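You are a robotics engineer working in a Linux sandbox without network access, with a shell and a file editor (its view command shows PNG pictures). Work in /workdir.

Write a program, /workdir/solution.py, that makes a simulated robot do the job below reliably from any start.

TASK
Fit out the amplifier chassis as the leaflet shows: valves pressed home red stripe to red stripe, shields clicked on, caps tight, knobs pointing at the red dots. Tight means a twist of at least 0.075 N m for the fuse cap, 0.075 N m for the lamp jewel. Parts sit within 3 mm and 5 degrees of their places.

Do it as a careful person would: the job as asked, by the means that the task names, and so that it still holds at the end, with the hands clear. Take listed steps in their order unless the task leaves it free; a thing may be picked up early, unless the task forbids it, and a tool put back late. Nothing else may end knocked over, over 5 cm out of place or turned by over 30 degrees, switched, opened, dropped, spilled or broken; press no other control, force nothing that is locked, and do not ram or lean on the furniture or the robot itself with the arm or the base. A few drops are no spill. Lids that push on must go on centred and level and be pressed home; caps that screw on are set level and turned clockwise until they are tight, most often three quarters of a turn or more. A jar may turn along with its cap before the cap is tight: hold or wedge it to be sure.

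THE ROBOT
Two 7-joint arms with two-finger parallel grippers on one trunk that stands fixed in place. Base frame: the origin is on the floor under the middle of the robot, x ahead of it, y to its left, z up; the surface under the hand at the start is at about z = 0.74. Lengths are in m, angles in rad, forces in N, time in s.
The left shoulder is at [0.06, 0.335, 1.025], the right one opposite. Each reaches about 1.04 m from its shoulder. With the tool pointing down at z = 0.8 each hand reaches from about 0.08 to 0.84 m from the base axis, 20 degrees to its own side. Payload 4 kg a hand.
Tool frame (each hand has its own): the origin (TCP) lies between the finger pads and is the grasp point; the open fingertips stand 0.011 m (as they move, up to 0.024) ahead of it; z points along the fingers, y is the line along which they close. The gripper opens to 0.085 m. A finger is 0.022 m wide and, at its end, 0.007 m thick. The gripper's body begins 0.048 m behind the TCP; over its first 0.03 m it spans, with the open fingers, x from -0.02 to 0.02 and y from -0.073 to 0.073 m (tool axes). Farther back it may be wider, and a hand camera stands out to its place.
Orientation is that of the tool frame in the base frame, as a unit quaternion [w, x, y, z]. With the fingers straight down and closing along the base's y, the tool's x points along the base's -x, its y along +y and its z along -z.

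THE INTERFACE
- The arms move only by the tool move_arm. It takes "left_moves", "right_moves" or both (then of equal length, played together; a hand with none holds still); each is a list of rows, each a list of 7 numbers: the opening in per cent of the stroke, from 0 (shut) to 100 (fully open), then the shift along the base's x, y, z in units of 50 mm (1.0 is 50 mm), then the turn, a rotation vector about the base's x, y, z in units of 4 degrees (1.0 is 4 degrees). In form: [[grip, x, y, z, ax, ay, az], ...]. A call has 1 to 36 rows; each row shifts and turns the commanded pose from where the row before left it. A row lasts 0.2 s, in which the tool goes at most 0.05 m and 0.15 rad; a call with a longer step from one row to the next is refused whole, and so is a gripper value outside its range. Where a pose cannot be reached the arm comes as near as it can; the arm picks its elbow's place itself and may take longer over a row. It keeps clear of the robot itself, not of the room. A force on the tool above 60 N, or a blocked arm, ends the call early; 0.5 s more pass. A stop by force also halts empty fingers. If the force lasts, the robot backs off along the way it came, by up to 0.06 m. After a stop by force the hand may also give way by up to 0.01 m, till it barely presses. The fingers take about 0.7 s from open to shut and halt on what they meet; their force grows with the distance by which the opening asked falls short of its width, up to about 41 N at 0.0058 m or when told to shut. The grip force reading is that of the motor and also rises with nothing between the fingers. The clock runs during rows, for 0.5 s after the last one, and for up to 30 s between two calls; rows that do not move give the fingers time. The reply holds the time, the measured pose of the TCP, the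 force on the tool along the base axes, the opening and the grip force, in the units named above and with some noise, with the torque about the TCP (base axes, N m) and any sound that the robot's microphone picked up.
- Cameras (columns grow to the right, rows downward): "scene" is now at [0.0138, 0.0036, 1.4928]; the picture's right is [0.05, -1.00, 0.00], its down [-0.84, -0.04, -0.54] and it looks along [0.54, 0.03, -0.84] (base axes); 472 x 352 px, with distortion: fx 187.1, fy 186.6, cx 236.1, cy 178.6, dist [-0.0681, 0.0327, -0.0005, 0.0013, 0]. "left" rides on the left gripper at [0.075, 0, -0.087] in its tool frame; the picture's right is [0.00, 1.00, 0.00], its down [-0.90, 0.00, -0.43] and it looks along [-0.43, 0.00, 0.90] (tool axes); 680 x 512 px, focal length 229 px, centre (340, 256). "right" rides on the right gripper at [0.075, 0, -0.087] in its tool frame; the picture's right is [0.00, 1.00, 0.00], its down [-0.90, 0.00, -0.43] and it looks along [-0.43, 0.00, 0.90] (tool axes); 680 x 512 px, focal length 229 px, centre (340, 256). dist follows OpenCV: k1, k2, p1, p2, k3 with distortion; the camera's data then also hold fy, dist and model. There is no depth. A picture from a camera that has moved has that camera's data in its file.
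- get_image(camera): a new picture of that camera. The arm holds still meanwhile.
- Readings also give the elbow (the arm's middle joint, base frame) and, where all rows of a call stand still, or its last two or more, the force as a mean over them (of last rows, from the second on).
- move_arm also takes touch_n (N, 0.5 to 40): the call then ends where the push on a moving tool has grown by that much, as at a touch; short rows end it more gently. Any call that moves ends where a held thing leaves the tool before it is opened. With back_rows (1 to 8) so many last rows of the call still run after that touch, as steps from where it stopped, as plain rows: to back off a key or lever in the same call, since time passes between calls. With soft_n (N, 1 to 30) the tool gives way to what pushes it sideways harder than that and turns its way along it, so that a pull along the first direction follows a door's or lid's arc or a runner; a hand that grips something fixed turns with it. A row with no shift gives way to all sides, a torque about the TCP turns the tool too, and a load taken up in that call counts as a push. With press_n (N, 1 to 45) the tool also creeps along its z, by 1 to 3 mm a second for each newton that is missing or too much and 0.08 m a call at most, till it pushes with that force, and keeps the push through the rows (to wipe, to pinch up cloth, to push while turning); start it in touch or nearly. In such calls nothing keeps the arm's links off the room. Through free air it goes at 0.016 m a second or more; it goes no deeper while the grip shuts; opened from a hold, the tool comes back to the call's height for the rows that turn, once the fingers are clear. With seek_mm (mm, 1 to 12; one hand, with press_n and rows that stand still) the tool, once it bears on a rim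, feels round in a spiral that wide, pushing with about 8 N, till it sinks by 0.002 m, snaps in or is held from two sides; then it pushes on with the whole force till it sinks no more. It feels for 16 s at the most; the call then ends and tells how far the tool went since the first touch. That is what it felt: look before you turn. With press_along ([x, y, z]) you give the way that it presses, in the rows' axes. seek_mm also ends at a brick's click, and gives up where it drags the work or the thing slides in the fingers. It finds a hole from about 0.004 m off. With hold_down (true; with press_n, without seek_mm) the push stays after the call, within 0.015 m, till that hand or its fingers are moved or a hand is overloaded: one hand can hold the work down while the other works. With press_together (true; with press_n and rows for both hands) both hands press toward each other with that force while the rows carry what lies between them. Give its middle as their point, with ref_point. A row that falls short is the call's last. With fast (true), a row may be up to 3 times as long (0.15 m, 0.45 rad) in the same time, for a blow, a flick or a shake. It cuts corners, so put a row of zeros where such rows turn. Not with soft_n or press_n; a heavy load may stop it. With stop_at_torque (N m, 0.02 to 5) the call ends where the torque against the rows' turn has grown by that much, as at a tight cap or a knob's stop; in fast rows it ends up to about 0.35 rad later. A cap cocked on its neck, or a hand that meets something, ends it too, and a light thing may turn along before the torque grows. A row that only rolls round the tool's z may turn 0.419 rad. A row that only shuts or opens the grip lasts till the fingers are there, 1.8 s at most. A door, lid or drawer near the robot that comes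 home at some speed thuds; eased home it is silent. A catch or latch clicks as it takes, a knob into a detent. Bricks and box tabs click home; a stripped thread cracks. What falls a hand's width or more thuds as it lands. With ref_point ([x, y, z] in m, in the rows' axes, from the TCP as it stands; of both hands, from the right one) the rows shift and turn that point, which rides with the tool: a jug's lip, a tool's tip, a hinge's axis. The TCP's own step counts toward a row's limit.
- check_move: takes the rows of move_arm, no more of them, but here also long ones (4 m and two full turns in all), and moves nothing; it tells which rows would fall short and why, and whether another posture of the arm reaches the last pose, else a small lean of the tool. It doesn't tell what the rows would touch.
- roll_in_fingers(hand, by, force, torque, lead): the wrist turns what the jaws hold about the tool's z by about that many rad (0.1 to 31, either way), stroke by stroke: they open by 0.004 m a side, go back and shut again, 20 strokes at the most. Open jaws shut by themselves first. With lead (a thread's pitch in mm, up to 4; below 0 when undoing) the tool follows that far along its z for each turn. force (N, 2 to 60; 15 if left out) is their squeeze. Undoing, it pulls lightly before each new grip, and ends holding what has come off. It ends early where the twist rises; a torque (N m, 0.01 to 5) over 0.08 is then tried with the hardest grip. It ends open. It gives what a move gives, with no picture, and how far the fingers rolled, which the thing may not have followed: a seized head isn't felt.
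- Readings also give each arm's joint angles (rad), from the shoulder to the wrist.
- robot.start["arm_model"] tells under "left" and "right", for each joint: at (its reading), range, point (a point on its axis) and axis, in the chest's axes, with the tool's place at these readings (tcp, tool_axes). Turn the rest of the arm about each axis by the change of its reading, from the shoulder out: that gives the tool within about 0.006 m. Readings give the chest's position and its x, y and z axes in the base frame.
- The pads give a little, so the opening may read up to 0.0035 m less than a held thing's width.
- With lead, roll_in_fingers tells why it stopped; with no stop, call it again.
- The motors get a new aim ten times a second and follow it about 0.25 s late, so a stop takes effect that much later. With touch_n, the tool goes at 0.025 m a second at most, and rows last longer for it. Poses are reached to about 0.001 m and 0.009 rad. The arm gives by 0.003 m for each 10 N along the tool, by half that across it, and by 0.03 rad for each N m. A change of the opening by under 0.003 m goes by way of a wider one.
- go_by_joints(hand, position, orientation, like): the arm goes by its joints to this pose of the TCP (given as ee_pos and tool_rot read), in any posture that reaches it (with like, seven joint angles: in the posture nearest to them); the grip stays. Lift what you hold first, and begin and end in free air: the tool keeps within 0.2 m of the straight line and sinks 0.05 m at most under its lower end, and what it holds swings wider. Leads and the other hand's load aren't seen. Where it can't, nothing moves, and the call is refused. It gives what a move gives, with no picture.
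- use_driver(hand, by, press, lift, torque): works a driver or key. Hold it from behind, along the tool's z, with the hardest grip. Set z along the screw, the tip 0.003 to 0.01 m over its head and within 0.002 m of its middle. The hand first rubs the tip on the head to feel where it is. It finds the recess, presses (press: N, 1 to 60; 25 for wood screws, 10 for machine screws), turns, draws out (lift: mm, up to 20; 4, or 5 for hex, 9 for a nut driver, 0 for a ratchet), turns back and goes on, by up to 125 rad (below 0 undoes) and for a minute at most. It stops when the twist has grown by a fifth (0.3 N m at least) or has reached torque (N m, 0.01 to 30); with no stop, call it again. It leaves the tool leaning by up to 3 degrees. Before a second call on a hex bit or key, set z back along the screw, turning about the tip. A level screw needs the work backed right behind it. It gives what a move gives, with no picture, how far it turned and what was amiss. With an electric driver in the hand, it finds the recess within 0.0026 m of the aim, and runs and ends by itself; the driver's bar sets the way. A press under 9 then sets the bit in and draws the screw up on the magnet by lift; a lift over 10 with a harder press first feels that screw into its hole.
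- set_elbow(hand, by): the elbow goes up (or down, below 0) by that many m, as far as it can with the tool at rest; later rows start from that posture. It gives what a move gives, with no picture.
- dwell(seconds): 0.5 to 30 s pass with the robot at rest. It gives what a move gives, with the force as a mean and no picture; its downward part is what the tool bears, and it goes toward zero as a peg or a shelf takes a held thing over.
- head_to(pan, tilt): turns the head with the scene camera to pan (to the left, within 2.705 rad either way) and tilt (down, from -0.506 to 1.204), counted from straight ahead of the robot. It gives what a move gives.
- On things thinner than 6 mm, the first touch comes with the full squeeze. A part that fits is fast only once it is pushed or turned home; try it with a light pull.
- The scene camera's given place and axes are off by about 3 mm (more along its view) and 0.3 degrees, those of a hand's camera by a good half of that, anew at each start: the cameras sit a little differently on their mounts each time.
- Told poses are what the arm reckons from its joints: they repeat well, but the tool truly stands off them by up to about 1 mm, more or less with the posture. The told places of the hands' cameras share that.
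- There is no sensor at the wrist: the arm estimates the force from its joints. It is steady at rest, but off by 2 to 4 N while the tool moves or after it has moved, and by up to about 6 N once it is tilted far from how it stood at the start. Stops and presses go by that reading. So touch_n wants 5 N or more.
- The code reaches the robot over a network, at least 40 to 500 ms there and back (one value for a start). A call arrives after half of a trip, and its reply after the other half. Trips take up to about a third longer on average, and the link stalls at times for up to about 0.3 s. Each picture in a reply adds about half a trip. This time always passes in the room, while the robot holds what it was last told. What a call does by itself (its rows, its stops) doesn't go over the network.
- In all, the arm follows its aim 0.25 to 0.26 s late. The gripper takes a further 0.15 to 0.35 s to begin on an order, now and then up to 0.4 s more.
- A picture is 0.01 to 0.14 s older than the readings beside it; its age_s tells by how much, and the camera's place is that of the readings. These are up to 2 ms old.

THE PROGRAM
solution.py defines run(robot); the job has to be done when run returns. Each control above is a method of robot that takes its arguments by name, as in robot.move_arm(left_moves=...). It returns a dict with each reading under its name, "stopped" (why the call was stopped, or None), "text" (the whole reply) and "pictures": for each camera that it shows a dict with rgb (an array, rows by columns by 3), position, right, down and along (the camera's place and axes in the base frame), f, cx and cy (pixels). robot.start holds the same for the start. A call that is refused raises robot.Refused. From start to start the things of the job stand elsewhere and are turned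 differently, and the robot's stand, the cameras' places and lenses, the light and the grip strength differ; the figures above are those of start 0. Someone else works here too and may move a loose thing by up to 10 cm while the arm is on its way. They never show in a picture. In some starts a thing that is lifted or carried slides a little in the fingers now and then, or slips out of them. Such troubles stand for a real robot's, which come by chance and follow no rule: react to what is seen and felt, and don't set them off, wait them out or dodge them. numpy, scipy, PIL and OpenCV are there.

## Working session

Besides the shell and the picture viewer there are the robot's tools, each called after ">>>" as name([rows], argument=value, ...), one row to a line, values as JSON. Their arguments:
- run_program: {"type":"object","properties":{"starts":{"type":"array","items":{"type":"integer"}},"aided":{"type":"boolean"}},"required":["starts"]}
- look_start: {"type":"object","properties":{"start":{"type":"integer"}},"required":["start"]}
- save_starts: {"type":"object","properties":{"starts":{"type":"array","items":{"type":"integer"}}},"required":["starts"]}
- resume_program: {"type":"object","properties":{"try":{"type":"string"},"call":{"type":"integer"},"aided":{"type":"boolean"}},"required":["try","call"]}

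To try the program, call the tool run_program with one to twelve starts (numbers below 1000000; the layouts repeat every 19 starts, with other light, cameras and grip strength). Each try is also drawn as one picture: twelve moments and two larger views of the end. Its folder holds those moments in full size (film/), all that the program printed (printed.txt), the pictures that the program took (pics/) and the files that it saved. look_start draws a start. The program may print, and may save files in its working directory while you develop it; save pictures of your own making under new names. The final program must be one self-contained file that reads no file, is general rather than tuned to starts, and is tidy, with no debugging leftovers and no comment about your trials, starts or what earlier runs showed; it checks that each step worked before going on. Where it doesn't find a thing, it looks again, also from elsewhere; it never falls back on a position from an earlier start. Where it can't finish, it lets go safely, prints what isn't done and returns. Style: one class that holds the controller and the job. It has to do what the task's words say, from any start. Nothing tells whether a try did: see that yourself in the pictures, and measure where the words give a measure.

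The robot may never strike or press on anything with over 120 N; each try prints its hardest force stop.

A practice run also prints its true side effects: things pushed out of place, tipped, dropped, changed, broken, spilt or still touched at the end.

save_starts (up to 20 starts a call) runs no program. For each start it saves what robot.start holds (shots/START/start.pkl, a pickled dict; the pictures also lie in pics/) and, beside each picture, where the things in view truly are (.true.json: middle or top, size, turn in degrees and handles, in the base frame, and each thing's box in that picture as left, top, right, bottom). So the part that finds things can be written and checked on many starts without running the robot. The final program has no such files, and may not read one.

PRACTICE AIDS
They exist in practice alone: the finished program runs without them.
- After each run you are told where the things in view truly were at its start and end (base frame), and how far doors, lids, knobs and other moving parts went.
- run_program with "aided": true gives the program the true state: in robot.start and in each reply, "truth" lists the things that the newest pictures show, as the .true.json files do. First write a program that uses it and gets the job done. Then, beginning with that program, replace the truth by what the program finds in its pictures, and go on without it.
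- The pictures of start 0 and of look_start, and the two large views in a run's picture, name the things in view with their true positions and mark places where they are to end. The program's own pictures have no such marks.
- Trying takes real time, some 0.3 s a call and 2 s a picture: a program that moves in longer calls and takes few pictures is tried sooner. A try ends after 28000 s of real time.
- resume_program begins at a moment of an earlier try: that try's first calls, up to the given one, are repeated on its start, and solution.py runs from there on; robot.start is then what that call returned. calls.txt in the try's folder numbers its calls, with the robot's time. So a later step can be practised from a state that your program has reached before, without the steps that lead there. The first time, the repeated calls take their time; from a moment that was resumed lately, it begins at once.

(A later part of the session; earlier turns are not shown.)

View /workdir/v/m0.png

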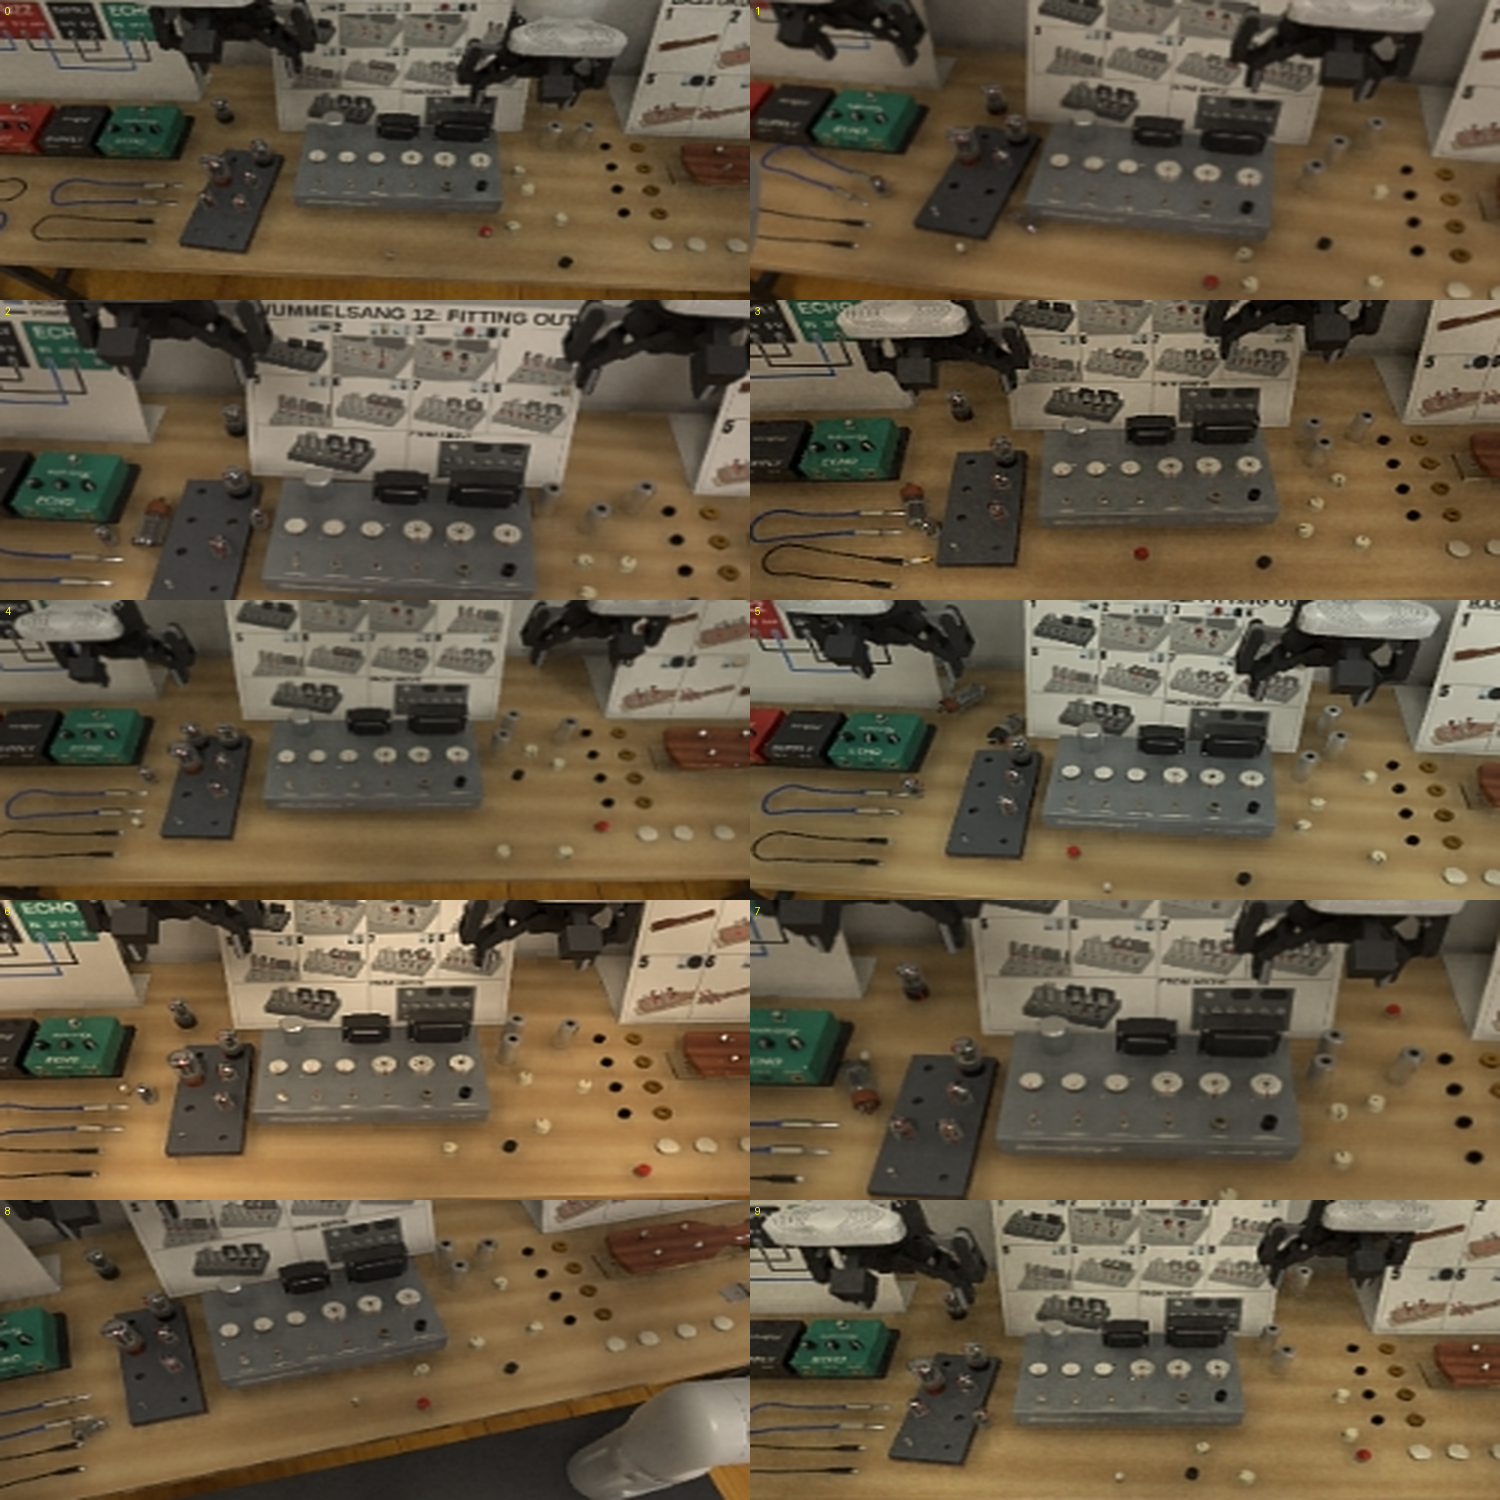

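View /workdir/v/m1.png

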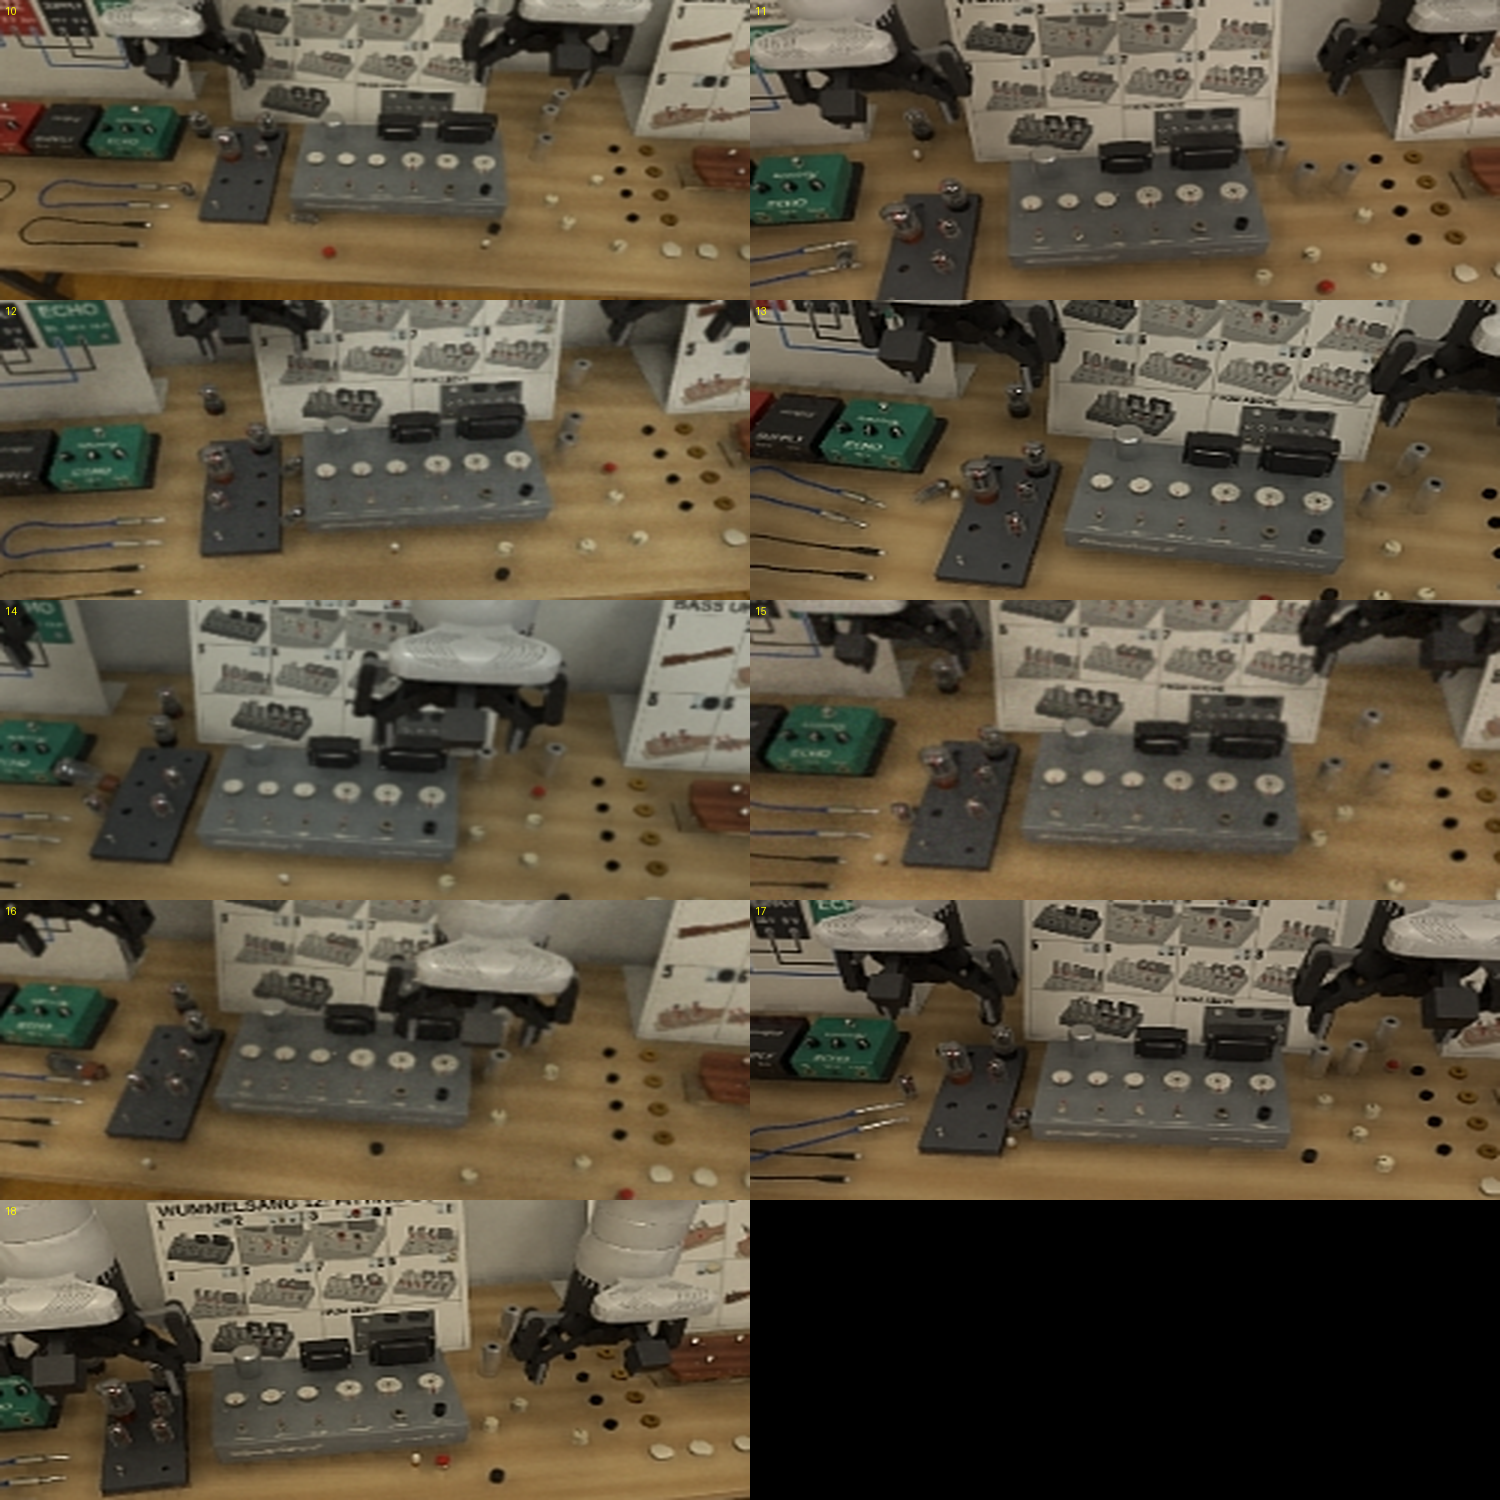

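```bash
cd /workdir; python3 -c "
import json,pickle
for i in range(8,19):
    d={}
    for c in ['scene','left','right']:
        for t in json.load(open(f'shots/{i}/pics/000_{c}.true.json'))['things']:
            d[(t['name'],tuple(t['centre']))]=t
    s=pickle.load(open(f'shots/{i}/start.pkl','rb'))
    print(i,len(d),s['left_ee_pos'],s['right_ee_pos'],s['head pan, tilt'])
    print('; '.join(f'{k[0]} {k[1][0]} {k[1][1]} {k[1][2]} y{d[k][\"yaw\"]:.0f}'+(f' TILT{d[k][\"tilt\"]}' if d[k]['tilt'] else '') for k in sorted(d)))
"
```

```text
8 16 [0.4442, 0.1182, 1.0565] [0.4241, -0.1775, 1.1195] [-0.269, 1.178]
amplifier knob 0.298 -0.161 0.748 y-78; amplifier knob 0.329 -0.251 0.748 y-90; amplifier knob 0.446 -0.329 0.748 y49; fuse 0.325 0.216 0.76 y-90; fuse cap 0.269 -0.28 0.749 y-83; lamp jewel 0.236 -0.143 0.751 y154; pilot bulb 0.262 -0.056 0.753 y-112; power valve 0.5 0.164 0.787 y-145; power valve 0.625 0.238 0.781 y155; rectifier valve 0.442 0.216 0.794 y-65; small valve 0.31 0.295 0.751 y-156 TILT90; small valve 0.384 0.164 0.782 y-70; small valve 0.442 0.164 0.782 y-125; valve shield 0.464 -0.263 0.773 y-95; valve shield 0.501 -0.319 0.773 y-57; valve shield 0.516 -0.259 0.773 y171
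9 16 [0.4151, 0.1975, 1.0893] [0.5038, -0.2046, 1.0345] [-0.007, 0.969]
amplifier knob 0.33 -0.151 0.748 y-19; amplifier knob 0.384 -0.098 0.748 y-56; amplifier knob 0.411 -0.304 0.748 y177; amplifier knob 0.495 -0.308 0.748 y7; fuse cap 0.337 -0.081 0.749 y1; lamp jewel 0.369 -0.312 0.751 y-39; pilot bulb 0.329 0.013 0.753 y-54; power valve 0.556 0.22 0.787 y-152; power valve 0.694 0.276 0.781 y-116; rectifier valve 0.504 0.279 0.794 y-72; small valve 0.435 0.2 0.769 y-18; small valve 0.447 0.286 0.782 y-37; small valve 0.498 0.227 0.782 y-132; valve shield 0.558 -0.225 0.773 y-93; valve shield 0.61 -0.212 0.773 y-90; valve shield 0.769 -0.286 0.773 y-120
10 16 [0.4927, 0.2293, 1.0261] [0.4432, -0.1224, 1.0953] [0.056, 0.986]
amplifier knob 0.426 -0.25 0.748 y-118; amplifier knob 0.473 -0.23 0.748 y-121; amplifier knob 0.522 -0.306 0.748 y138; fuse 0.425 0.266 0.76 y-90; fuse cap 0.405 -0.141 0.749 y2; lamp jewel 0.344 0.092 0.751 y53; pilot bulb 0.37 -0.126 0.753 y-5; power valve 0.6 0.214 0.787 y-145; power valve 0.606 0.324 0.781 y153; rectifier valve 0.542 0.266 0.794 y-65; small valve 0.411 0.136 0.75 y-4 TILT90; small valve 0.45 0.313 0.769 y72; small valve 0.542 0.214 0.782 y-125; valve shield 0.583 -0.222 0.773 y-103; valve shield 0.66 -0.237 0.773 y-91; valve shield 0.707 -0.26 0.773 y-81
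11 16 [0.4295, 0.164, 1.0584] [0.4595, -0.2897, 1.0418] [-0.084, 0.956]
amplifier knob 0.342 -0.335 0.748 y-105; amplifier knob 0.342 -0.195 0.748 y-22; amplifier knob 0.376 -0.262 0.748 y20; fuse 0.326 0.238 0.76 y-94; fuse cap 0.285 -0.188 0.749 y-68; lamp jewel 0.317 -0.265 0.751 y-30; pilot bulb 0.614 0.24 0.753 y65; power valve 0.497 0.173 0.787 y-149; power valve 0.662 0.234 0.781 y40; rectifier valve 0.443 0.229 0.794 y-69; small valve 0.381 0.182 0.782 y-74; small valve 0.41 0.31 0.757 y-110 TILT69; small valve 0.439 0.178 0.782 y-129; valve shield 0.501 -0.33 0.773 y94; valve shield 0.507 -0.278 0.773 y4; valve shield 0.558 -0.251 0.773 y-91
12 16 [0.5368, 0.0832, 1.0155] [0.4476, -0.3083, 1.0921] [-0.084, 1.014]
amplifier knob 0.328 -0.295 0.748 y-60; amplifier knob 0.332 -0.191 0.748 y140; amplifier knob 0.336 -0.366 0.748 y57; fuse 0.375 0.166 0.76 y-90; fuse cap 0.288 -0.18 0.749 y111; lamp jewel 0.474 -0.365 0.751 y151; pilot bulb 0.341 -0.052 0.753 y-163; power valve 0.55 0.114 0.787 y-145; power valve 0.654 0.185 0.781 y-106; rectifier valve 0.492 0.166 0.794 y-65; small valve 0.399 0.072 0.776 y42 TILT25; small valve 0.434 0.166 0.782 y-30; small valve 0.499 0.072 0.776 y99 TILT25; valve shield 0.507 -0.302 0.773 y-96; valve shield 0.553 -0.321 0.773 y-93; valve shield 0.682 -0.366 0.773 y-88
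13 16 [0.4148, 0.1989, 1.1061] [0.4273, -0.1696, 1.0891] [0.161, 0.932]
amplifier knob 0.4 -0.204 0.748 y-99; amplifier knob 0.411 -0.253 0.748 y-139; amplifier knob 0.485 -0.22 0.748 y-46; fuse 0.379 0.263 0.76 y-89; fuse cap 0.395 -0.149 0.749 y-39; lamp jewel 0.373 -0.079 0.751 y160; pilot bulb 0.509 0.311 0.745 y101 TILT88; power valve 0.555 0.215 0.787 y-144; power valve 0.685 0.271 0.781 y99; rectifier valve 0.496 0.266 0.794 y-64; small valve 0.439 0.212 0.782 y-69; small valve 0.497 0.214 0.782 y-124; small valve 0.504 0.34 0.75 y-125 TILT90; valve shield 0.553 -0.195 0.773 y88; valve shield 0.572 -0.259 0.773 y-43; valve shield 0.639 -0.246 0.773 y-86
14 16 [0.4748, 0.4098, 1.0954] [0.3756, -0.0238, 1.1037] [0.087, 0.923]
amplifier knob 0.394 -0.048 0.748 y-169; amplifier knob 0.487 -0.083 0.748 y-163; amplifier knob 0.517 -0.157 0.748 y156; fuse 0.425 0.366 0.76 y-90; fuse cap 0.375 -0.184 0.749 y169; lamp jewel 0.575 -0.165 0.751 y116; pilot bulb 0.38 0.144 0.753 y-18; power valve 0.644 0.356 0.781 y100; power valve 0.717 0.366 0.781 y-44; rectifier valve 0.541 0.429 0.773 y-144 TILT51; small valve 0.484 0.314 0.782 y-70; small valve 0.487 0.407 0.769 y-13; small valve 0.542 0.314 0.782 y-125; valve shield 0.614 -0.09 0.773 y-105; valve shield 0.63 -0.182 0.773 y113; valve shield 0.706 -0.166 0.773 y174
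15 16 [0.4851, 0.2449, 1.0148] [0.4294, -0.1655, 1.0909] [0.068, 0.998]
amplifier knob 0.286 -0.138 0.748 y152; amplifier knob 0.41 -0.186 0.748 y-166; amplifier knob 0.456 -0.221 0.748 y-73; fuse 0.358 0.266 0.76 y-91; fuse cap 0.294 -0.08 0.749 y-167; lamp jewel 0.278 -0.235 0.751 y-51; pilot bulb 0.338 0.315 0.753 y-45; power valve 0.533 0.212 0.787 y-146; power valve 0.68 0.305 0.781 y-2; rectifier valve 0.475 0.265 0.794 y-66; small valve 0.409 0.301 0.769 y-68; small valve 0.417 0.213 0.782 y-71; small valve 0.475 0.213 0.782 y-126; valve shield 0.509 -0.26 0.773 y-108; valve shield 0.513 -0.202 0.773 y-76; valve shield 0.611 -0.258 0.773 y46
16 16 [0.4421, 0.3166, 1.0878] [0.3745, -0.0295, 1.061] [0.113, 0.983]
amplifier knob 0.348 -0.064 0.748 y-141; amplifier knob 0.384 -0.199 0.748 y-55; amplifier knob 0.557 -0.166 0.748 y114; fuse 0.394 0.363 0.76 y-90; fuse cap 0.383 0.049 0.749 y53; lamp jewel 0.335 -0.247 0.751 y-91; pilot bulb 0.323 0.316 0.753 y125; power valve 0.569 0.312 0.787 y-145; power valve 0.639 0.354 0.781 y-125; rectifier valve 0.49 0.464 0.757 y-13 TILT91; small valve 0.453 0.311 0.782 y-70; small valve 0.453 0.363 0.782 y-30; small valve 0.511 0.311 0.782 y-125; valve shield 0.54 -0.091 0.773 y-85; valve shield 0.606 -0.15 0.773 y21; valve shield 0.62 -0.093 0.773 y-91
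17 16 [0.5042, 0.2043, 1.0514] [0.4308, -0.1606, 1.115] [0.065, 0.866]
amplifier knob 0.564 -0.248 0.748 y5; amplifier knob 0.614 -0.271 0.748 y-80; amplifier knob 0.629 -0.212 0.748 y-58; fuse 0.525 0.266 0.76 y-90; fuse cap 0.519 -0.182 0.749 y70; lamp jewel 0.715 -0.314 0.751 y96; pilot bulb 0.518 0.178 0.753 y67; power valve 0.7 0.214 0.787 y-145; power valve 0.794 0.253 0.781 y-67; rectifier valve 0.642 0.266 0.794 y-65; small valve 0.55 0.172 0.776 y-170 TILT26; small valve 0.613 0.328 0.769 y-47; small valve 0.642 0.214 0.782 y-125; valve shield 0.698 -0.207 0.773 y-103; valve shield 0.709 -0.253 0.773 y-89; valve shield 0.771 -0.307 0.773 y159
18 16 [0.4403, 0.1326, 1.0847] [0.4727, -0.268, 1.017] [-0.141, 0.81]
amplifier knob 0.613 -0.244 0.748 y-31; amplifier knob 0.649 -0.292 0.748 y-28; amplifier knob 0.729 -0.336 0.748 y89; fuse 0.57 0.218 0.76 y-88; fuse cap 0.51 -0.226 0.749 y-95; lamp jewel 0.545 -0.167 0.751 y-179; pilot bulb 0.55 -0.134 0.753 y70; power valve 0.747 0.173 0.787 y-143; power valve 0.814 0.277 0.781 y23; rectifier valve 0.686 0.223 0.794 y-63; small valve 0.629 0.22 0.782 y-28; small valve 0.631 0.168 0.782 y-68; small valve 0.689 0.171 0.782 y-123; valve shield 0.738 -0.272 0.773 y100; valve shield 0.782 -0.325 0.773 y80; valve shield 0.834 -0.326 0.773 y-177
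```

>>> look_start(start=5)

```text
clock: 0.0
left_ee_pos: [0.4747, 0.2645, 1.0723]
left_tool_rot: [0.0, 0.0, 1.0, 0.0]
left_ft_force: [0.0, 0.0, 0.0]
left_ft_torque: [0.0, 0.0, 0.0]
left_gripper_width: 0.0853
left_grasp_force: 0.1
left_joint angles: [-0.138, 0.29, -0.398, 1.456, 0.113, 1.419, 2.878]
left_elbow: [0.1759, 0.3521, 1.429]
right_ee_pos: [0.4413, -0.1272, 1.0892]
right_tool_rot: [-0.001, 0.001, 1.0, 0.0]
right_ft_force: [0.0, 0.0, 0.0]
right_ft_torque: [0.0, 0.0, 0.0]
right_gripper_width: 0.0853
right_grasp_force: 0.0
right_joint angles: [0.098, 0.34, -0.567, 1.361, 0.18, 1.492, 2.487]
right_elbow: [0.1969, -0.323, 1.4231]
chest position: [-0.0001, -0.0003, 1.0248]
chest axes: [[1.0, -0.0004, 0.0], [0.0004, 1.0, 0.0], [0.0, 0.0, 1.0]]
head pan, tilt: [0.073, 0.962]
pictures: runs/002_start5/pics/000_scene.png, runs/002_start5/pics/000_right.png, runs/002_start5/pics/000_left.png
```

```bash
mkdir -p /workdir/dev; cd /workdir; cat > dev/base.py <<'EOF'
import numpy as np, pickle, time
from scipy.spatial.transform import Rotation as Rot
DOWN = np.diag([-1.0, 1.0, -1.0])
def rz(a): return Rot.from_rotvec([0,0,np.radians(a)]).as_matrix()
def ry(a): return Rot.from_rotvec([0,np.radians(a),0]).as_matrix()
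def rx(a): return Rot.from_rotvec([np.radians(a),0,0]).as_matrix()
class B:
    def __init__(s, robot):
        s.r=robot; s.last=robot.start; s.grip={h:min(100,robot.start[h+'_gripper_width']/0.085*100) for h in ('left','right')}; s.n=0
    def pose(s,h):
        q=s.last[h+'_tool_rot']
        return np.array(s.last[h+'_ee_pos']), Rot.from_quat([q[1],q[2],q[3],q[0]]).as_matrix()
    def rows(s,h,p,R,grip=None,step=0.04,astep=0.13):
        p0,R0=s.pose(h)
        if p is None: p=p0
        if R is None: R=R0
        d=np.array(p)-p0; w=Rot.from_matrix(R@R0.T).as_rotvec()
        n=max(1,int(np.ceil(max(np.linalg.norm(d)/step,np.linalg.norm(w)/astep))))
        if grip is not None: s.grip[h]=grip
        return [[float(s.grip[h])]+list(map(float,d/n/0.05))+list(map(float,np.degrees(w)/n/4))]*n
    def move(s,h,rows,**k):
        for i in range(0,len(rows),36):
            s.last=s.r.move_arm(**{h+'_moves':rows[i:i+36]},**k)
            if s.last['stopped']: print('stopped',s.last['stopped']); break
        return s.last
    def go(s,h,p=None,R=None,grip=None,step=0.04,astep=0.13,**k):
        return s.move(h,s.rows(h,p,R,grip,step,astep),**k)
    def hold(s,h,grip,n=1,**k):
        s.grip[h]=grip
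        return s.move(h,[[grip,0,0,0,0,0,0]]*n,**k)
    def pic(s,h,name=None):
        r=s.r.get_image(camera=h)
        p=r['pictures'][h]
        p['tcp'],p['R']=s.pose(h); p['width']=s.last[h+'_gripper_width']; p['truth']=r.get('truth')
        pickle.dump(p,open(f'{name or s.n}.pkl','wb')); s.n+=1
        return p
    def show(s,h,t=''):
        l=s.last; p,R=s.pose(h)
        print(t,'t',l['clock'],np.round(p,4),np.round(np.degrees(Rot.from_matrix(R@DOWN.T).as_rotvec()),2),'F',l[h+'_ft_force'],'T',l[h+'_ft_torque'],'w',l[h+'_gripper_width'],l[h+'_grasp_force'],l['stopped'])
EOF
cat > dev/e1.py <<'EOF'
def run(robot):
    import os
    print(os.getcwd(), os.listdir('.'), os.path.exists('/workdir/dev/base.py'))
    b=B(robot)
    t=time.time()
    b.go('left',[0.40,0.35,1.1],DOWN); print(b.last['text']); print(b.last.keys(), list(b.last['pictures'].keys()), time.time()-t)
    b.go('right',[0.56,-0.02,1.03],ry(-45)@DOWN); b.show('right'); print(b.last['text'])
    t=time.time()
    b.pic('right','leaf0'); print(time.time()-t)
    b.go('right',[0.62,0.06,1.03],ry(-45)@DOWN); b.show('right'); b.pic('right','leaf1')
    b.go('right',[0.62,-0.09,1.03],ry(-45)@DOWN); b.show('right'); b.pic('right','leaf2')
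    b.go('right',[0.60,-0.09,0.95],ry(-35)@DOWN); b.show('right'); b.pic('right','leaf3')
    b.go('right',[0.60,0.06,0.95],ry(-35)@DOWN); b.show('right'); b.pic('right','leaf4')
    b.go('right',[0.5,0.0,0.90],DOWN); b.show('right'); b.pic('right','ch0')
    b.go('right',[0.5,0.08,0.83],DOWN); b.show('right'); b.pic('right','ch1')
    b.go('right',[0.5,-0.08,0.83],DOWN); b.show('right'); b.pic('right','ch2')
    b.go('right',[0.48,-0.2,0.83],DOWN); b.show('right'); b.pic('right','kn')
    b.go('right',[0.38,-0.18,0.80],DOWN); b.show('right'); b.pic('right','kn2')
    b.go('right',[0.34,0.0,0.80],DOWN); b.show('right'); b.pic('right','bulb')
    b.go('right',[0.4,-0.3,1.0],DOWN)
    b.go('left',[0.45,0.25,0.88],DOWN); b.show('left'); b.pic('left','rack')
    b.go('left',[0.36,0.27,0.82],DOWN); b.show('left'); b.pic('left','fuse')
    b.go('left',[0.36,0.27,0.92],DOWN)
EOF
cat dev/base.py dev/e1.py > solution.py
```

```text
(no output)
```

>>> run_program(starts=[0], aided=true)

```text
start 0: the program ran to its end; ended at 34 s after 29 calls; force stops 0; side effects: none; picture: runs/003_start0/film.png
truly, at the start (base frame, m): fuse middle [0.36, 0.288, 0.76], turned -96.0 degrees; pilot bulb middle [0.331, 0.006, 0.753], turned -172.0 degrees; fuse cap middle [0.329, -0.244, 0.749], turned -155.0 degrees; lamp jewel middle [0.387, -0.133, 0.751], turned 12.0 degrees; small valve middle [0.471, 0.223, 0.782], turned -131.0 degrees; small valve middle [0.419, 0.281, 0.782], turned -36.0 degrees; small valve middle [0.413, 0.23, 0.782], turned -76.0 degrees; valve shield middle [0.728, -0.268, 0.773], turned -94.0 degrees; valve shield middle [0.617, -0.303, 0.773], turned 28.0 degrees; valve shield middle [0.612, -0.249, 0.773], turned 105.0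 degrees; power valve middle [0.65, 0.306, 0.781], turned -165.0 degrees; power valve middle [0.528, 0.217, 0.787], turned -151.0 degrees; rectifier valve middle [0.476, 0.275, 0.794], turned -71.0 degrees; amplifier knob middle [0.489, -0.204, 0.748], turned -55.0 degrees; amplifier knob middle [0.534, -0.195, 0.748], turned -132.0 degrees; amplifier knob middle [0.422, -0.249, 0.748], turned -169.0 degrees
truly, at the end (base frame, m): fuse middle [0.36, 0.288, 0.76], turned -96.0 degrees; pilot bulb middle [0.331, 0.006, 0.753], turned -172.0 degrees; fuse cap middle [0.329, -0.244, 0.749], turned -155.0 degrees; lamp jewel middle [0.387, -0.133, 0.751], turned 12.0 degrees; small valve middle [0.471, 0.223, 0.782], turned -131.0 degrees; small valve middle [0.419, 0.281, 0.782], turned -36.0 degrees; small valve middle [0.413, 0.23, 0.782], turned -76.0 degrees; valve shield middle [0.728, -0.268, 0.773], turned -94.0 degrees; valve shield middle [0.617, -0.303, 0.773], turned 28.0 degrees; valve shield middle [0.612, -0.249, 0.773], turned 105.0 degrees; power valve middle [0.65, 0.306, 0.781], turned -165.0 degrees; power valve middle [0.528, 0.217, 0.787], turned -151.0 degrees; rectifier valve middle [0.476, 0.275, 0.794], turned -71.0 degrees; amplifier knob middle [0.489, -0.204, 0.748], turned -55.0 degrees; amplifier knob middle [0.534, -0.195, 0.748], turned -132.0 degrees; amplifier knob middle [0.422, -0.249, 0.748], turned -169.0 degrees
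ngles', 'right_elbow', "left joints allow a turn about the tool's z of", 'chest position', 'chest axes', 'head pan, tilt', 'truth', 'pictures']) [] 1.9977211952209473
 t 4.5 [ 0.5604 -0.02    1.0302] [  0.   -45.03   0.  ] F [1.8, -0.9, -2.4] T [0.26, -0.02, 0.22] w 0.0852 0.1 None
clock: 4.5
left_ee_pos: [0.3995, 0.3503, 1.1]
left_tool_rot: [0.0, 0.001, 1.0, 0.0]
left_ft_force: [-1.7, -1.2, 1.1]
left_ft_torque: [0.19, -0.59, -0.17]
left_gripper_width: 0.0852
left_grasp_force: 0.2
left_joint angles: [-0.932, 0.154, -1.005, 1.593, 0.129, 1.466, 3.061]
left_elbow: [0.0881, 0.3821, 1.441]
right_ee_pos: [0.5604, -0.02, 1.0302]
right_tool_rot: [0.383, 0.0, 0.924, 0.0]
right_ft_force: [1.8, -0.9, -2.4]
right_ft_torque: [0.26, -0.02, 0.22]
right_gripper_width: 0.0852
right_grasp_force: 0.1
right_joint angles: [0.607, 0.394, -0.307, 1.754, 1.121, 0.775, 1.525]
right_elbow: [0.1939, -0.243, 1.4139]
right joints allow a turn about the tool's z of: [6.283, -1.571]
chest position: [0.0, 0.0001, 1.0249]
chest axes: [[1.0, 0.0, 0.0001], [0.0, 1.0, 0.0], [-0.0001, 0.0, 1.0]]
head pan, tilt: [0.051, 0.997]
0.7997391223907471
 t 6.2 [0.6195 0.0609 1.0304] [ -0.12 -44.92  -0.12] F [2.2, 0.7, -0.8] T [-0.02, 0.14, -0.07] w 0.0852 0.0 None
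 t 8.1 [ 0.6202 -0.0912  1.0304] [  0.12 -45.03   0.  ] F [-1.1, -0.9, -1.3] T [0.12, -0.19, 0.09] w 0.0852 0.0 None
 t 9.8 [ 0.6003 -0.0902  0.9498] [  0.   -35.17   0.23] F [0.7, 0.6, -1.7] T [0.1, -0.01, -0.12] w 0.0852 0.0 None
 t 11.7 [0.5999 0.0605 0.9484] [ -0.23 -34.91   0.23] F [-0.4, 1.5, -0.4] T [-0.11, -0.09, -0.17] w 0.0852 0.1 None
 t 13.8 [5.000e-01 8.000e-04 9.012e-01] [ 0.34 -0.11 -0.34] F [-0.5, 2.1, -0.9] T [-0.27, 0.11, -0.12] w 0.0852 0.0 None
 t 15.6 [0.5004 0.0797 0.8295] [-0.34  0.11  0.  ] F [-0.9, 2.3, 0.5] T [-0.23, -0.25, -0.13] w 0.0852 0.1 None
 t 17.6 [ 0.4997 -0.0803  0.8299] [ 0.11 -0.11  0.11] F [0.5, 1.7, -1.0] T [-0.17, 0.03, -0.15] w 0.0852 0.1 None
 t 19.5 [ 0.4793 -0.2003  0.8306] [ 0.34 -0.23  0.23] F [-0.7, 0.1, 0.5] T [-0.03, -0.05, -0.08] w 0.0852 0.1 None
 t 21.4 [ 0.3799 -0.18    0.7996] [-0.46  0.   -0.34] F [0.2, 0.3, 0.1] T [0.1, 0.07, -0.08] w 0.0852 0.0 None
 t 23.6 [3.405e-01 7.000e-04 8.000e-01] [-0.23  0.46  0.11] F [-1.0, 2.5, -1.5] T [-0.34, -0.14, -0.05] w 0.0852 0.0 None
 t 29.1 [0.4495 0.2499 0.8794] [ 0.11  0.23 -0.11] F [-0.7, -1.6, 1.4] T [0.11, -0.3, 0.07] w 0.0852 0.1 None
 t 31.6 [0.3617 0.2698 0.8206] [0.   0.11 0.34] F [-1.4, -1.1, 1.6] T [0.17, -0.4, 0.01] w 0.0852 0.0 None
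```

```bash
cd /workdir; ls -R runs/003_start0 | head -70; head -c 2500 runs/003_start0/printed.txt; cat runs/003_start0/calls.txt | head
```

```text
runs/003_start0:
bulb.pkl
calls.txt
ch0.pkl
ch1.pkl
ch2.pkl
film
film.png
fuse.pkl
kn.pkl
kn2.pkl
leaf0.pkl
leaf1.pkl
leaf2.pkl
leaf3.pkl
leaf4.pkl
pics
printed.txt
rack.pkl
solution.py

runs/003_start0/film:
00_0s.png
01_6s.png
02_6s.png
03_12s.png
04_12s.png
05_18s.png
06_18s.png
07_24s.png
08_24s.png
09_29s.png
10_29s.png
11_34s.png

runs/003_start0/pics:
000_left.json
000_left.png
000_right.json
000_right.png
000_scene.json
000_scene.png
003_right.json
003_right.png
006_right.json
006_right.png
008_right.json
008_right.png
010_right.json
010_right.png
013_right.json
013_right.png
015_right.json
015_right.png
017_right.json
017_right.png
020_right.json
020_right.png
022_right.json
022_right.png
024_right.json
024_right.png
027_right.json
027_right.png
031_left.json
031_left.png
033_left.json
033_left.png
/workdir/runs/003_start0 ['.link', 'solution.py', 'printed.txt', 'pics'] True
clock: 2.2
left_ee_pos: [0.3994, 0.3503, 1.0999]
left_tool_rot: [0.0, 0.001, 1.0, -0.001]
left_ft_force: [0.0, -1.9, 1.5]
left_ft_torque: [0.15, -0.16, -0.13]
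left_gripper_width: 0.0852
left_grasp_force: 0.0
left_joint angles: [-0.935, 0.152, -1.007, 1.595, 0.127, 1.466, 3.063]
left_elbow: [0.0881, 0.382, 1.442]
right_ee_pos: [0.442, -0.1262, 1.0555]
right_tool_rot: [0.0, 0.001, 1.0, 0.0]
right_ft_force: [-0.9, 1.0, 0.6]
right_ft_torque: [-0.1, -0.16, 0.01]
right_gripper_width: 0.0852
right_grasp_force: 0.1
right_joint angles: [0.031, 0.374, -0.667, 1.45, 0.232, 1.396, 2.435]
right_elbow: [0.2101, -0.3319, 1.4181]
left joints allow a turn about the tool's z of: [0.0, -6.109]
chest position: [0.0001, 0.0001, 1.0249]
chest axes: [[1.0, 0.0, 0.0], [0.0, 1.0, 0.0], [0.0, 0.0, 1.0]]
head pan, tilt: [0.051, 0.997]
dict_keys(['stopped', 'text', 'clock', 'left_ee_pos', 'left_tool_rot', 'left_ft_force', 'left_ft_torque', 'left_gripper_width', 'left_grasp_force', 'left_joint angles', 'left_elbow', 'right_ee_pos', 'right_tool_rot', 'right_ft_force', 'right_ft_torque', 'right_gripper_width', 'right_grasp_force', 'right_joint angles', 'right_elbow', "left joints allow a turn about the tool's z of", 'chest position', 'chest axes', 'head pan, tilt', 'truth', 'pictures']) [] 1.9977211952209473
 t 4.5 [ 0.5604 -0.02    1.0302] [  0.   -45.03   0.  ] F [1.8, -0.9, -2.4] T [0.26, -0.02, 0.22] w 0.0852 0.1 None
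clock: 4.5
left_ee_pos: [0.3995, 0.3503, 1.1]
left_tool_rot: [0.0, 0.001, 1.0, 0.0]
left_ft_force: [-1.7, -1.2, 1.1]
left_ft_torque: [0.19, -0.59, -0.17]
left_gripper_width: 0.0852
left_grasp_force: 0.2
left_joint angles: [-0.932, 0.154, -1.005, 1.593, 0.129, 1.466, 3.061]
left_elbow: [0.0881, 0.3821, 1.441]
right_ee_pos: [0.5604, -0.02, 1.0302]
right_tool_rot: [0.383, 0.0, 0.924, 0.0]
right_ft_force: [1.8, -0.9, -2.4]
right_ft_torque: [0.26, -0.02, 0.22]
right_gripper_width: 0.0852
right_grasp_force: 0.1
right_joint angles: [0.607, 0.394, -0.307, 1.754, 1.121, 0.775, 1.525]
right_elbow: [0.1939, -0.243, 1.4139]
right joints allow a turn about the tool's z of: [6.283, -1.571]
chest position: [0.0, 0.0001, 1.0249]
chest axes: [[1.0, 0.0, 0.0001], [0.0, 1.0, 0.0], [-0.0001, 0.0, 1.0]]
head pan, tilt: [0.051, 0.997]
0.7997391223907471
 t 6.2 [0.6195 0.0609 1.0304] [ -0.12 -44.92  -0.12] F [2.2, 0.7, -0.8] T [-0.02, 0.14, -0.07] w 0.0852 0.0 None
 t 8.1 [ 0.6202 -0.0912  1.0304] [  0.12 -45.03   1 2.2 s move_arm
2 4.5 s move_arm
3 4.7 s get_image
4 6.2 s move_arm
5 6.4 s get_image
6 8.1 s move_arm
7 8.4 s get_image
8 9.8 s move_arm
9 10.1 s get_image
10 11.7 s move_arm
```

View /workdir/runs/003_start0/film.png

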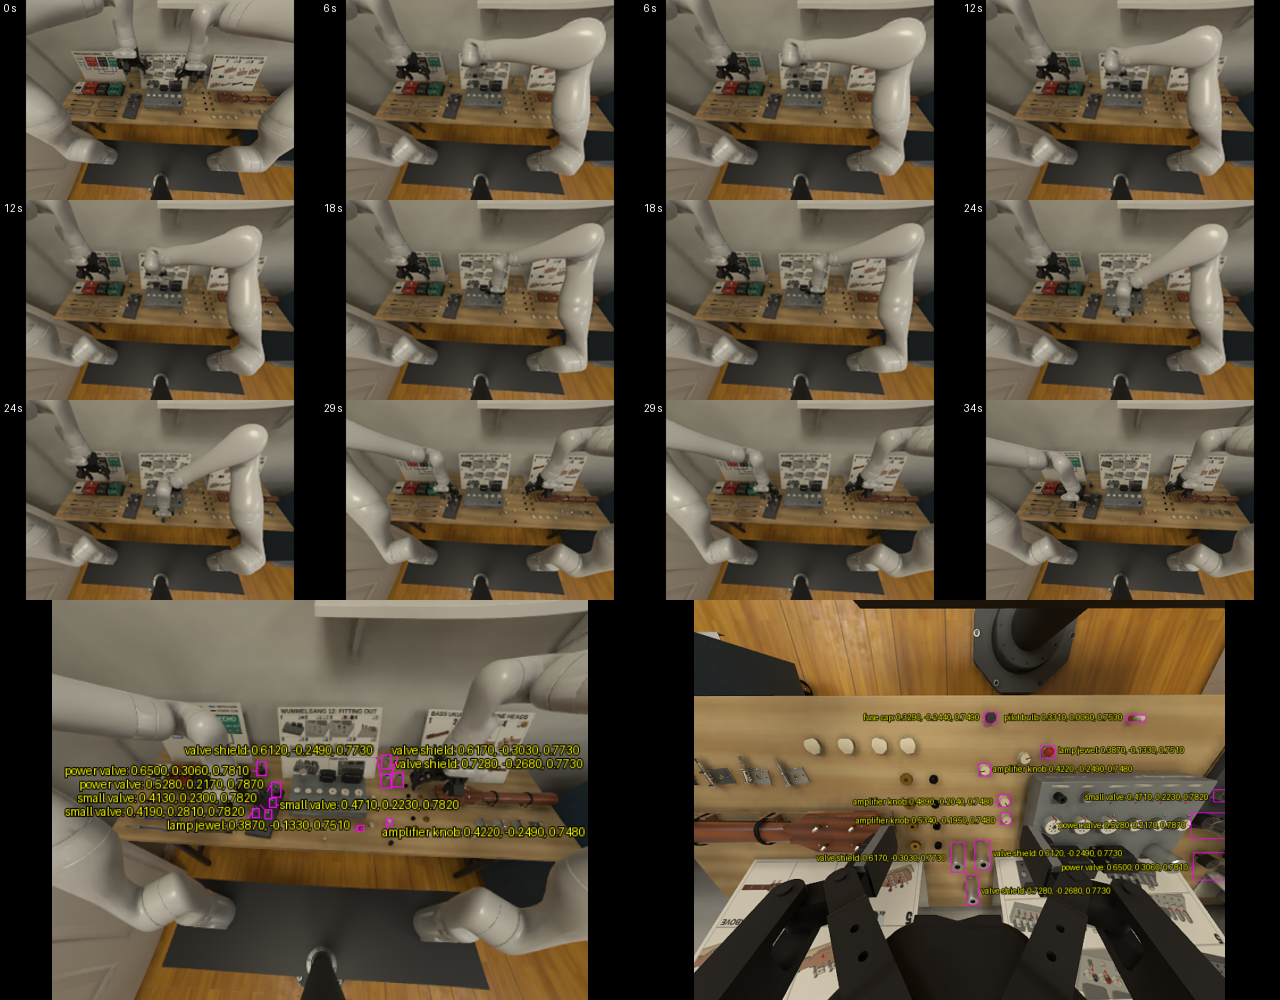

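```bash
cd /workdir; cat > dev/vw.py <<'EOF'
import sys,pickle,numpy as np
from PIL import Image
def load(f):
    if f.endswith('.pkl'): return Image.fromarray(pickle.load(open(f,'rb'))['rgb'])
    return Image.open(f).convert('RGB')
if __name__=='__main__':
    # vw.py out scale crop(l,t,r,b|-) rot cols files...
    out,sc,crop,rot,cols=sys.argv[1:6]; sc=float(sc); cols=int(cols)
    ims=[]
    for f in sys.argv[6:]:
        im=load(f)
        if crop!='-': im=im.crop(tuple(map(int,crop.split(','))))
        im=im.rotate(int(rot),expand=True)
        ims.append(im.resize((int(im.width*sc),int(im.height*sc)),Image.BICUBIC))
    w=max(i.width for i in ims); h=max(i.height for i in ims)
    W=Image.new('RGB',(w*cols,h*((len(ims)+cols-1)//cols)))
    for j,im in enumerate(ims): W.paste(im,((j%cols)*w,(j//cols)*h))
    W.save(out)
EOF
R=runs/003_start0; python3 dev/vw.py v/a.png 2.2 - 180 1 $R/leaf1.pkl;  python3 dev/vw.py v/b.png 2.2 - 180 1 $R/leaf2.pkl; python3 dev/vw.py v/c.png 2.2 - 180 1 $R/leaf3.pkl; python3 dev/vw.py v/d.png 2.2 - 180 1 $R/leaf4.pkl
```

```text
(no output)
```

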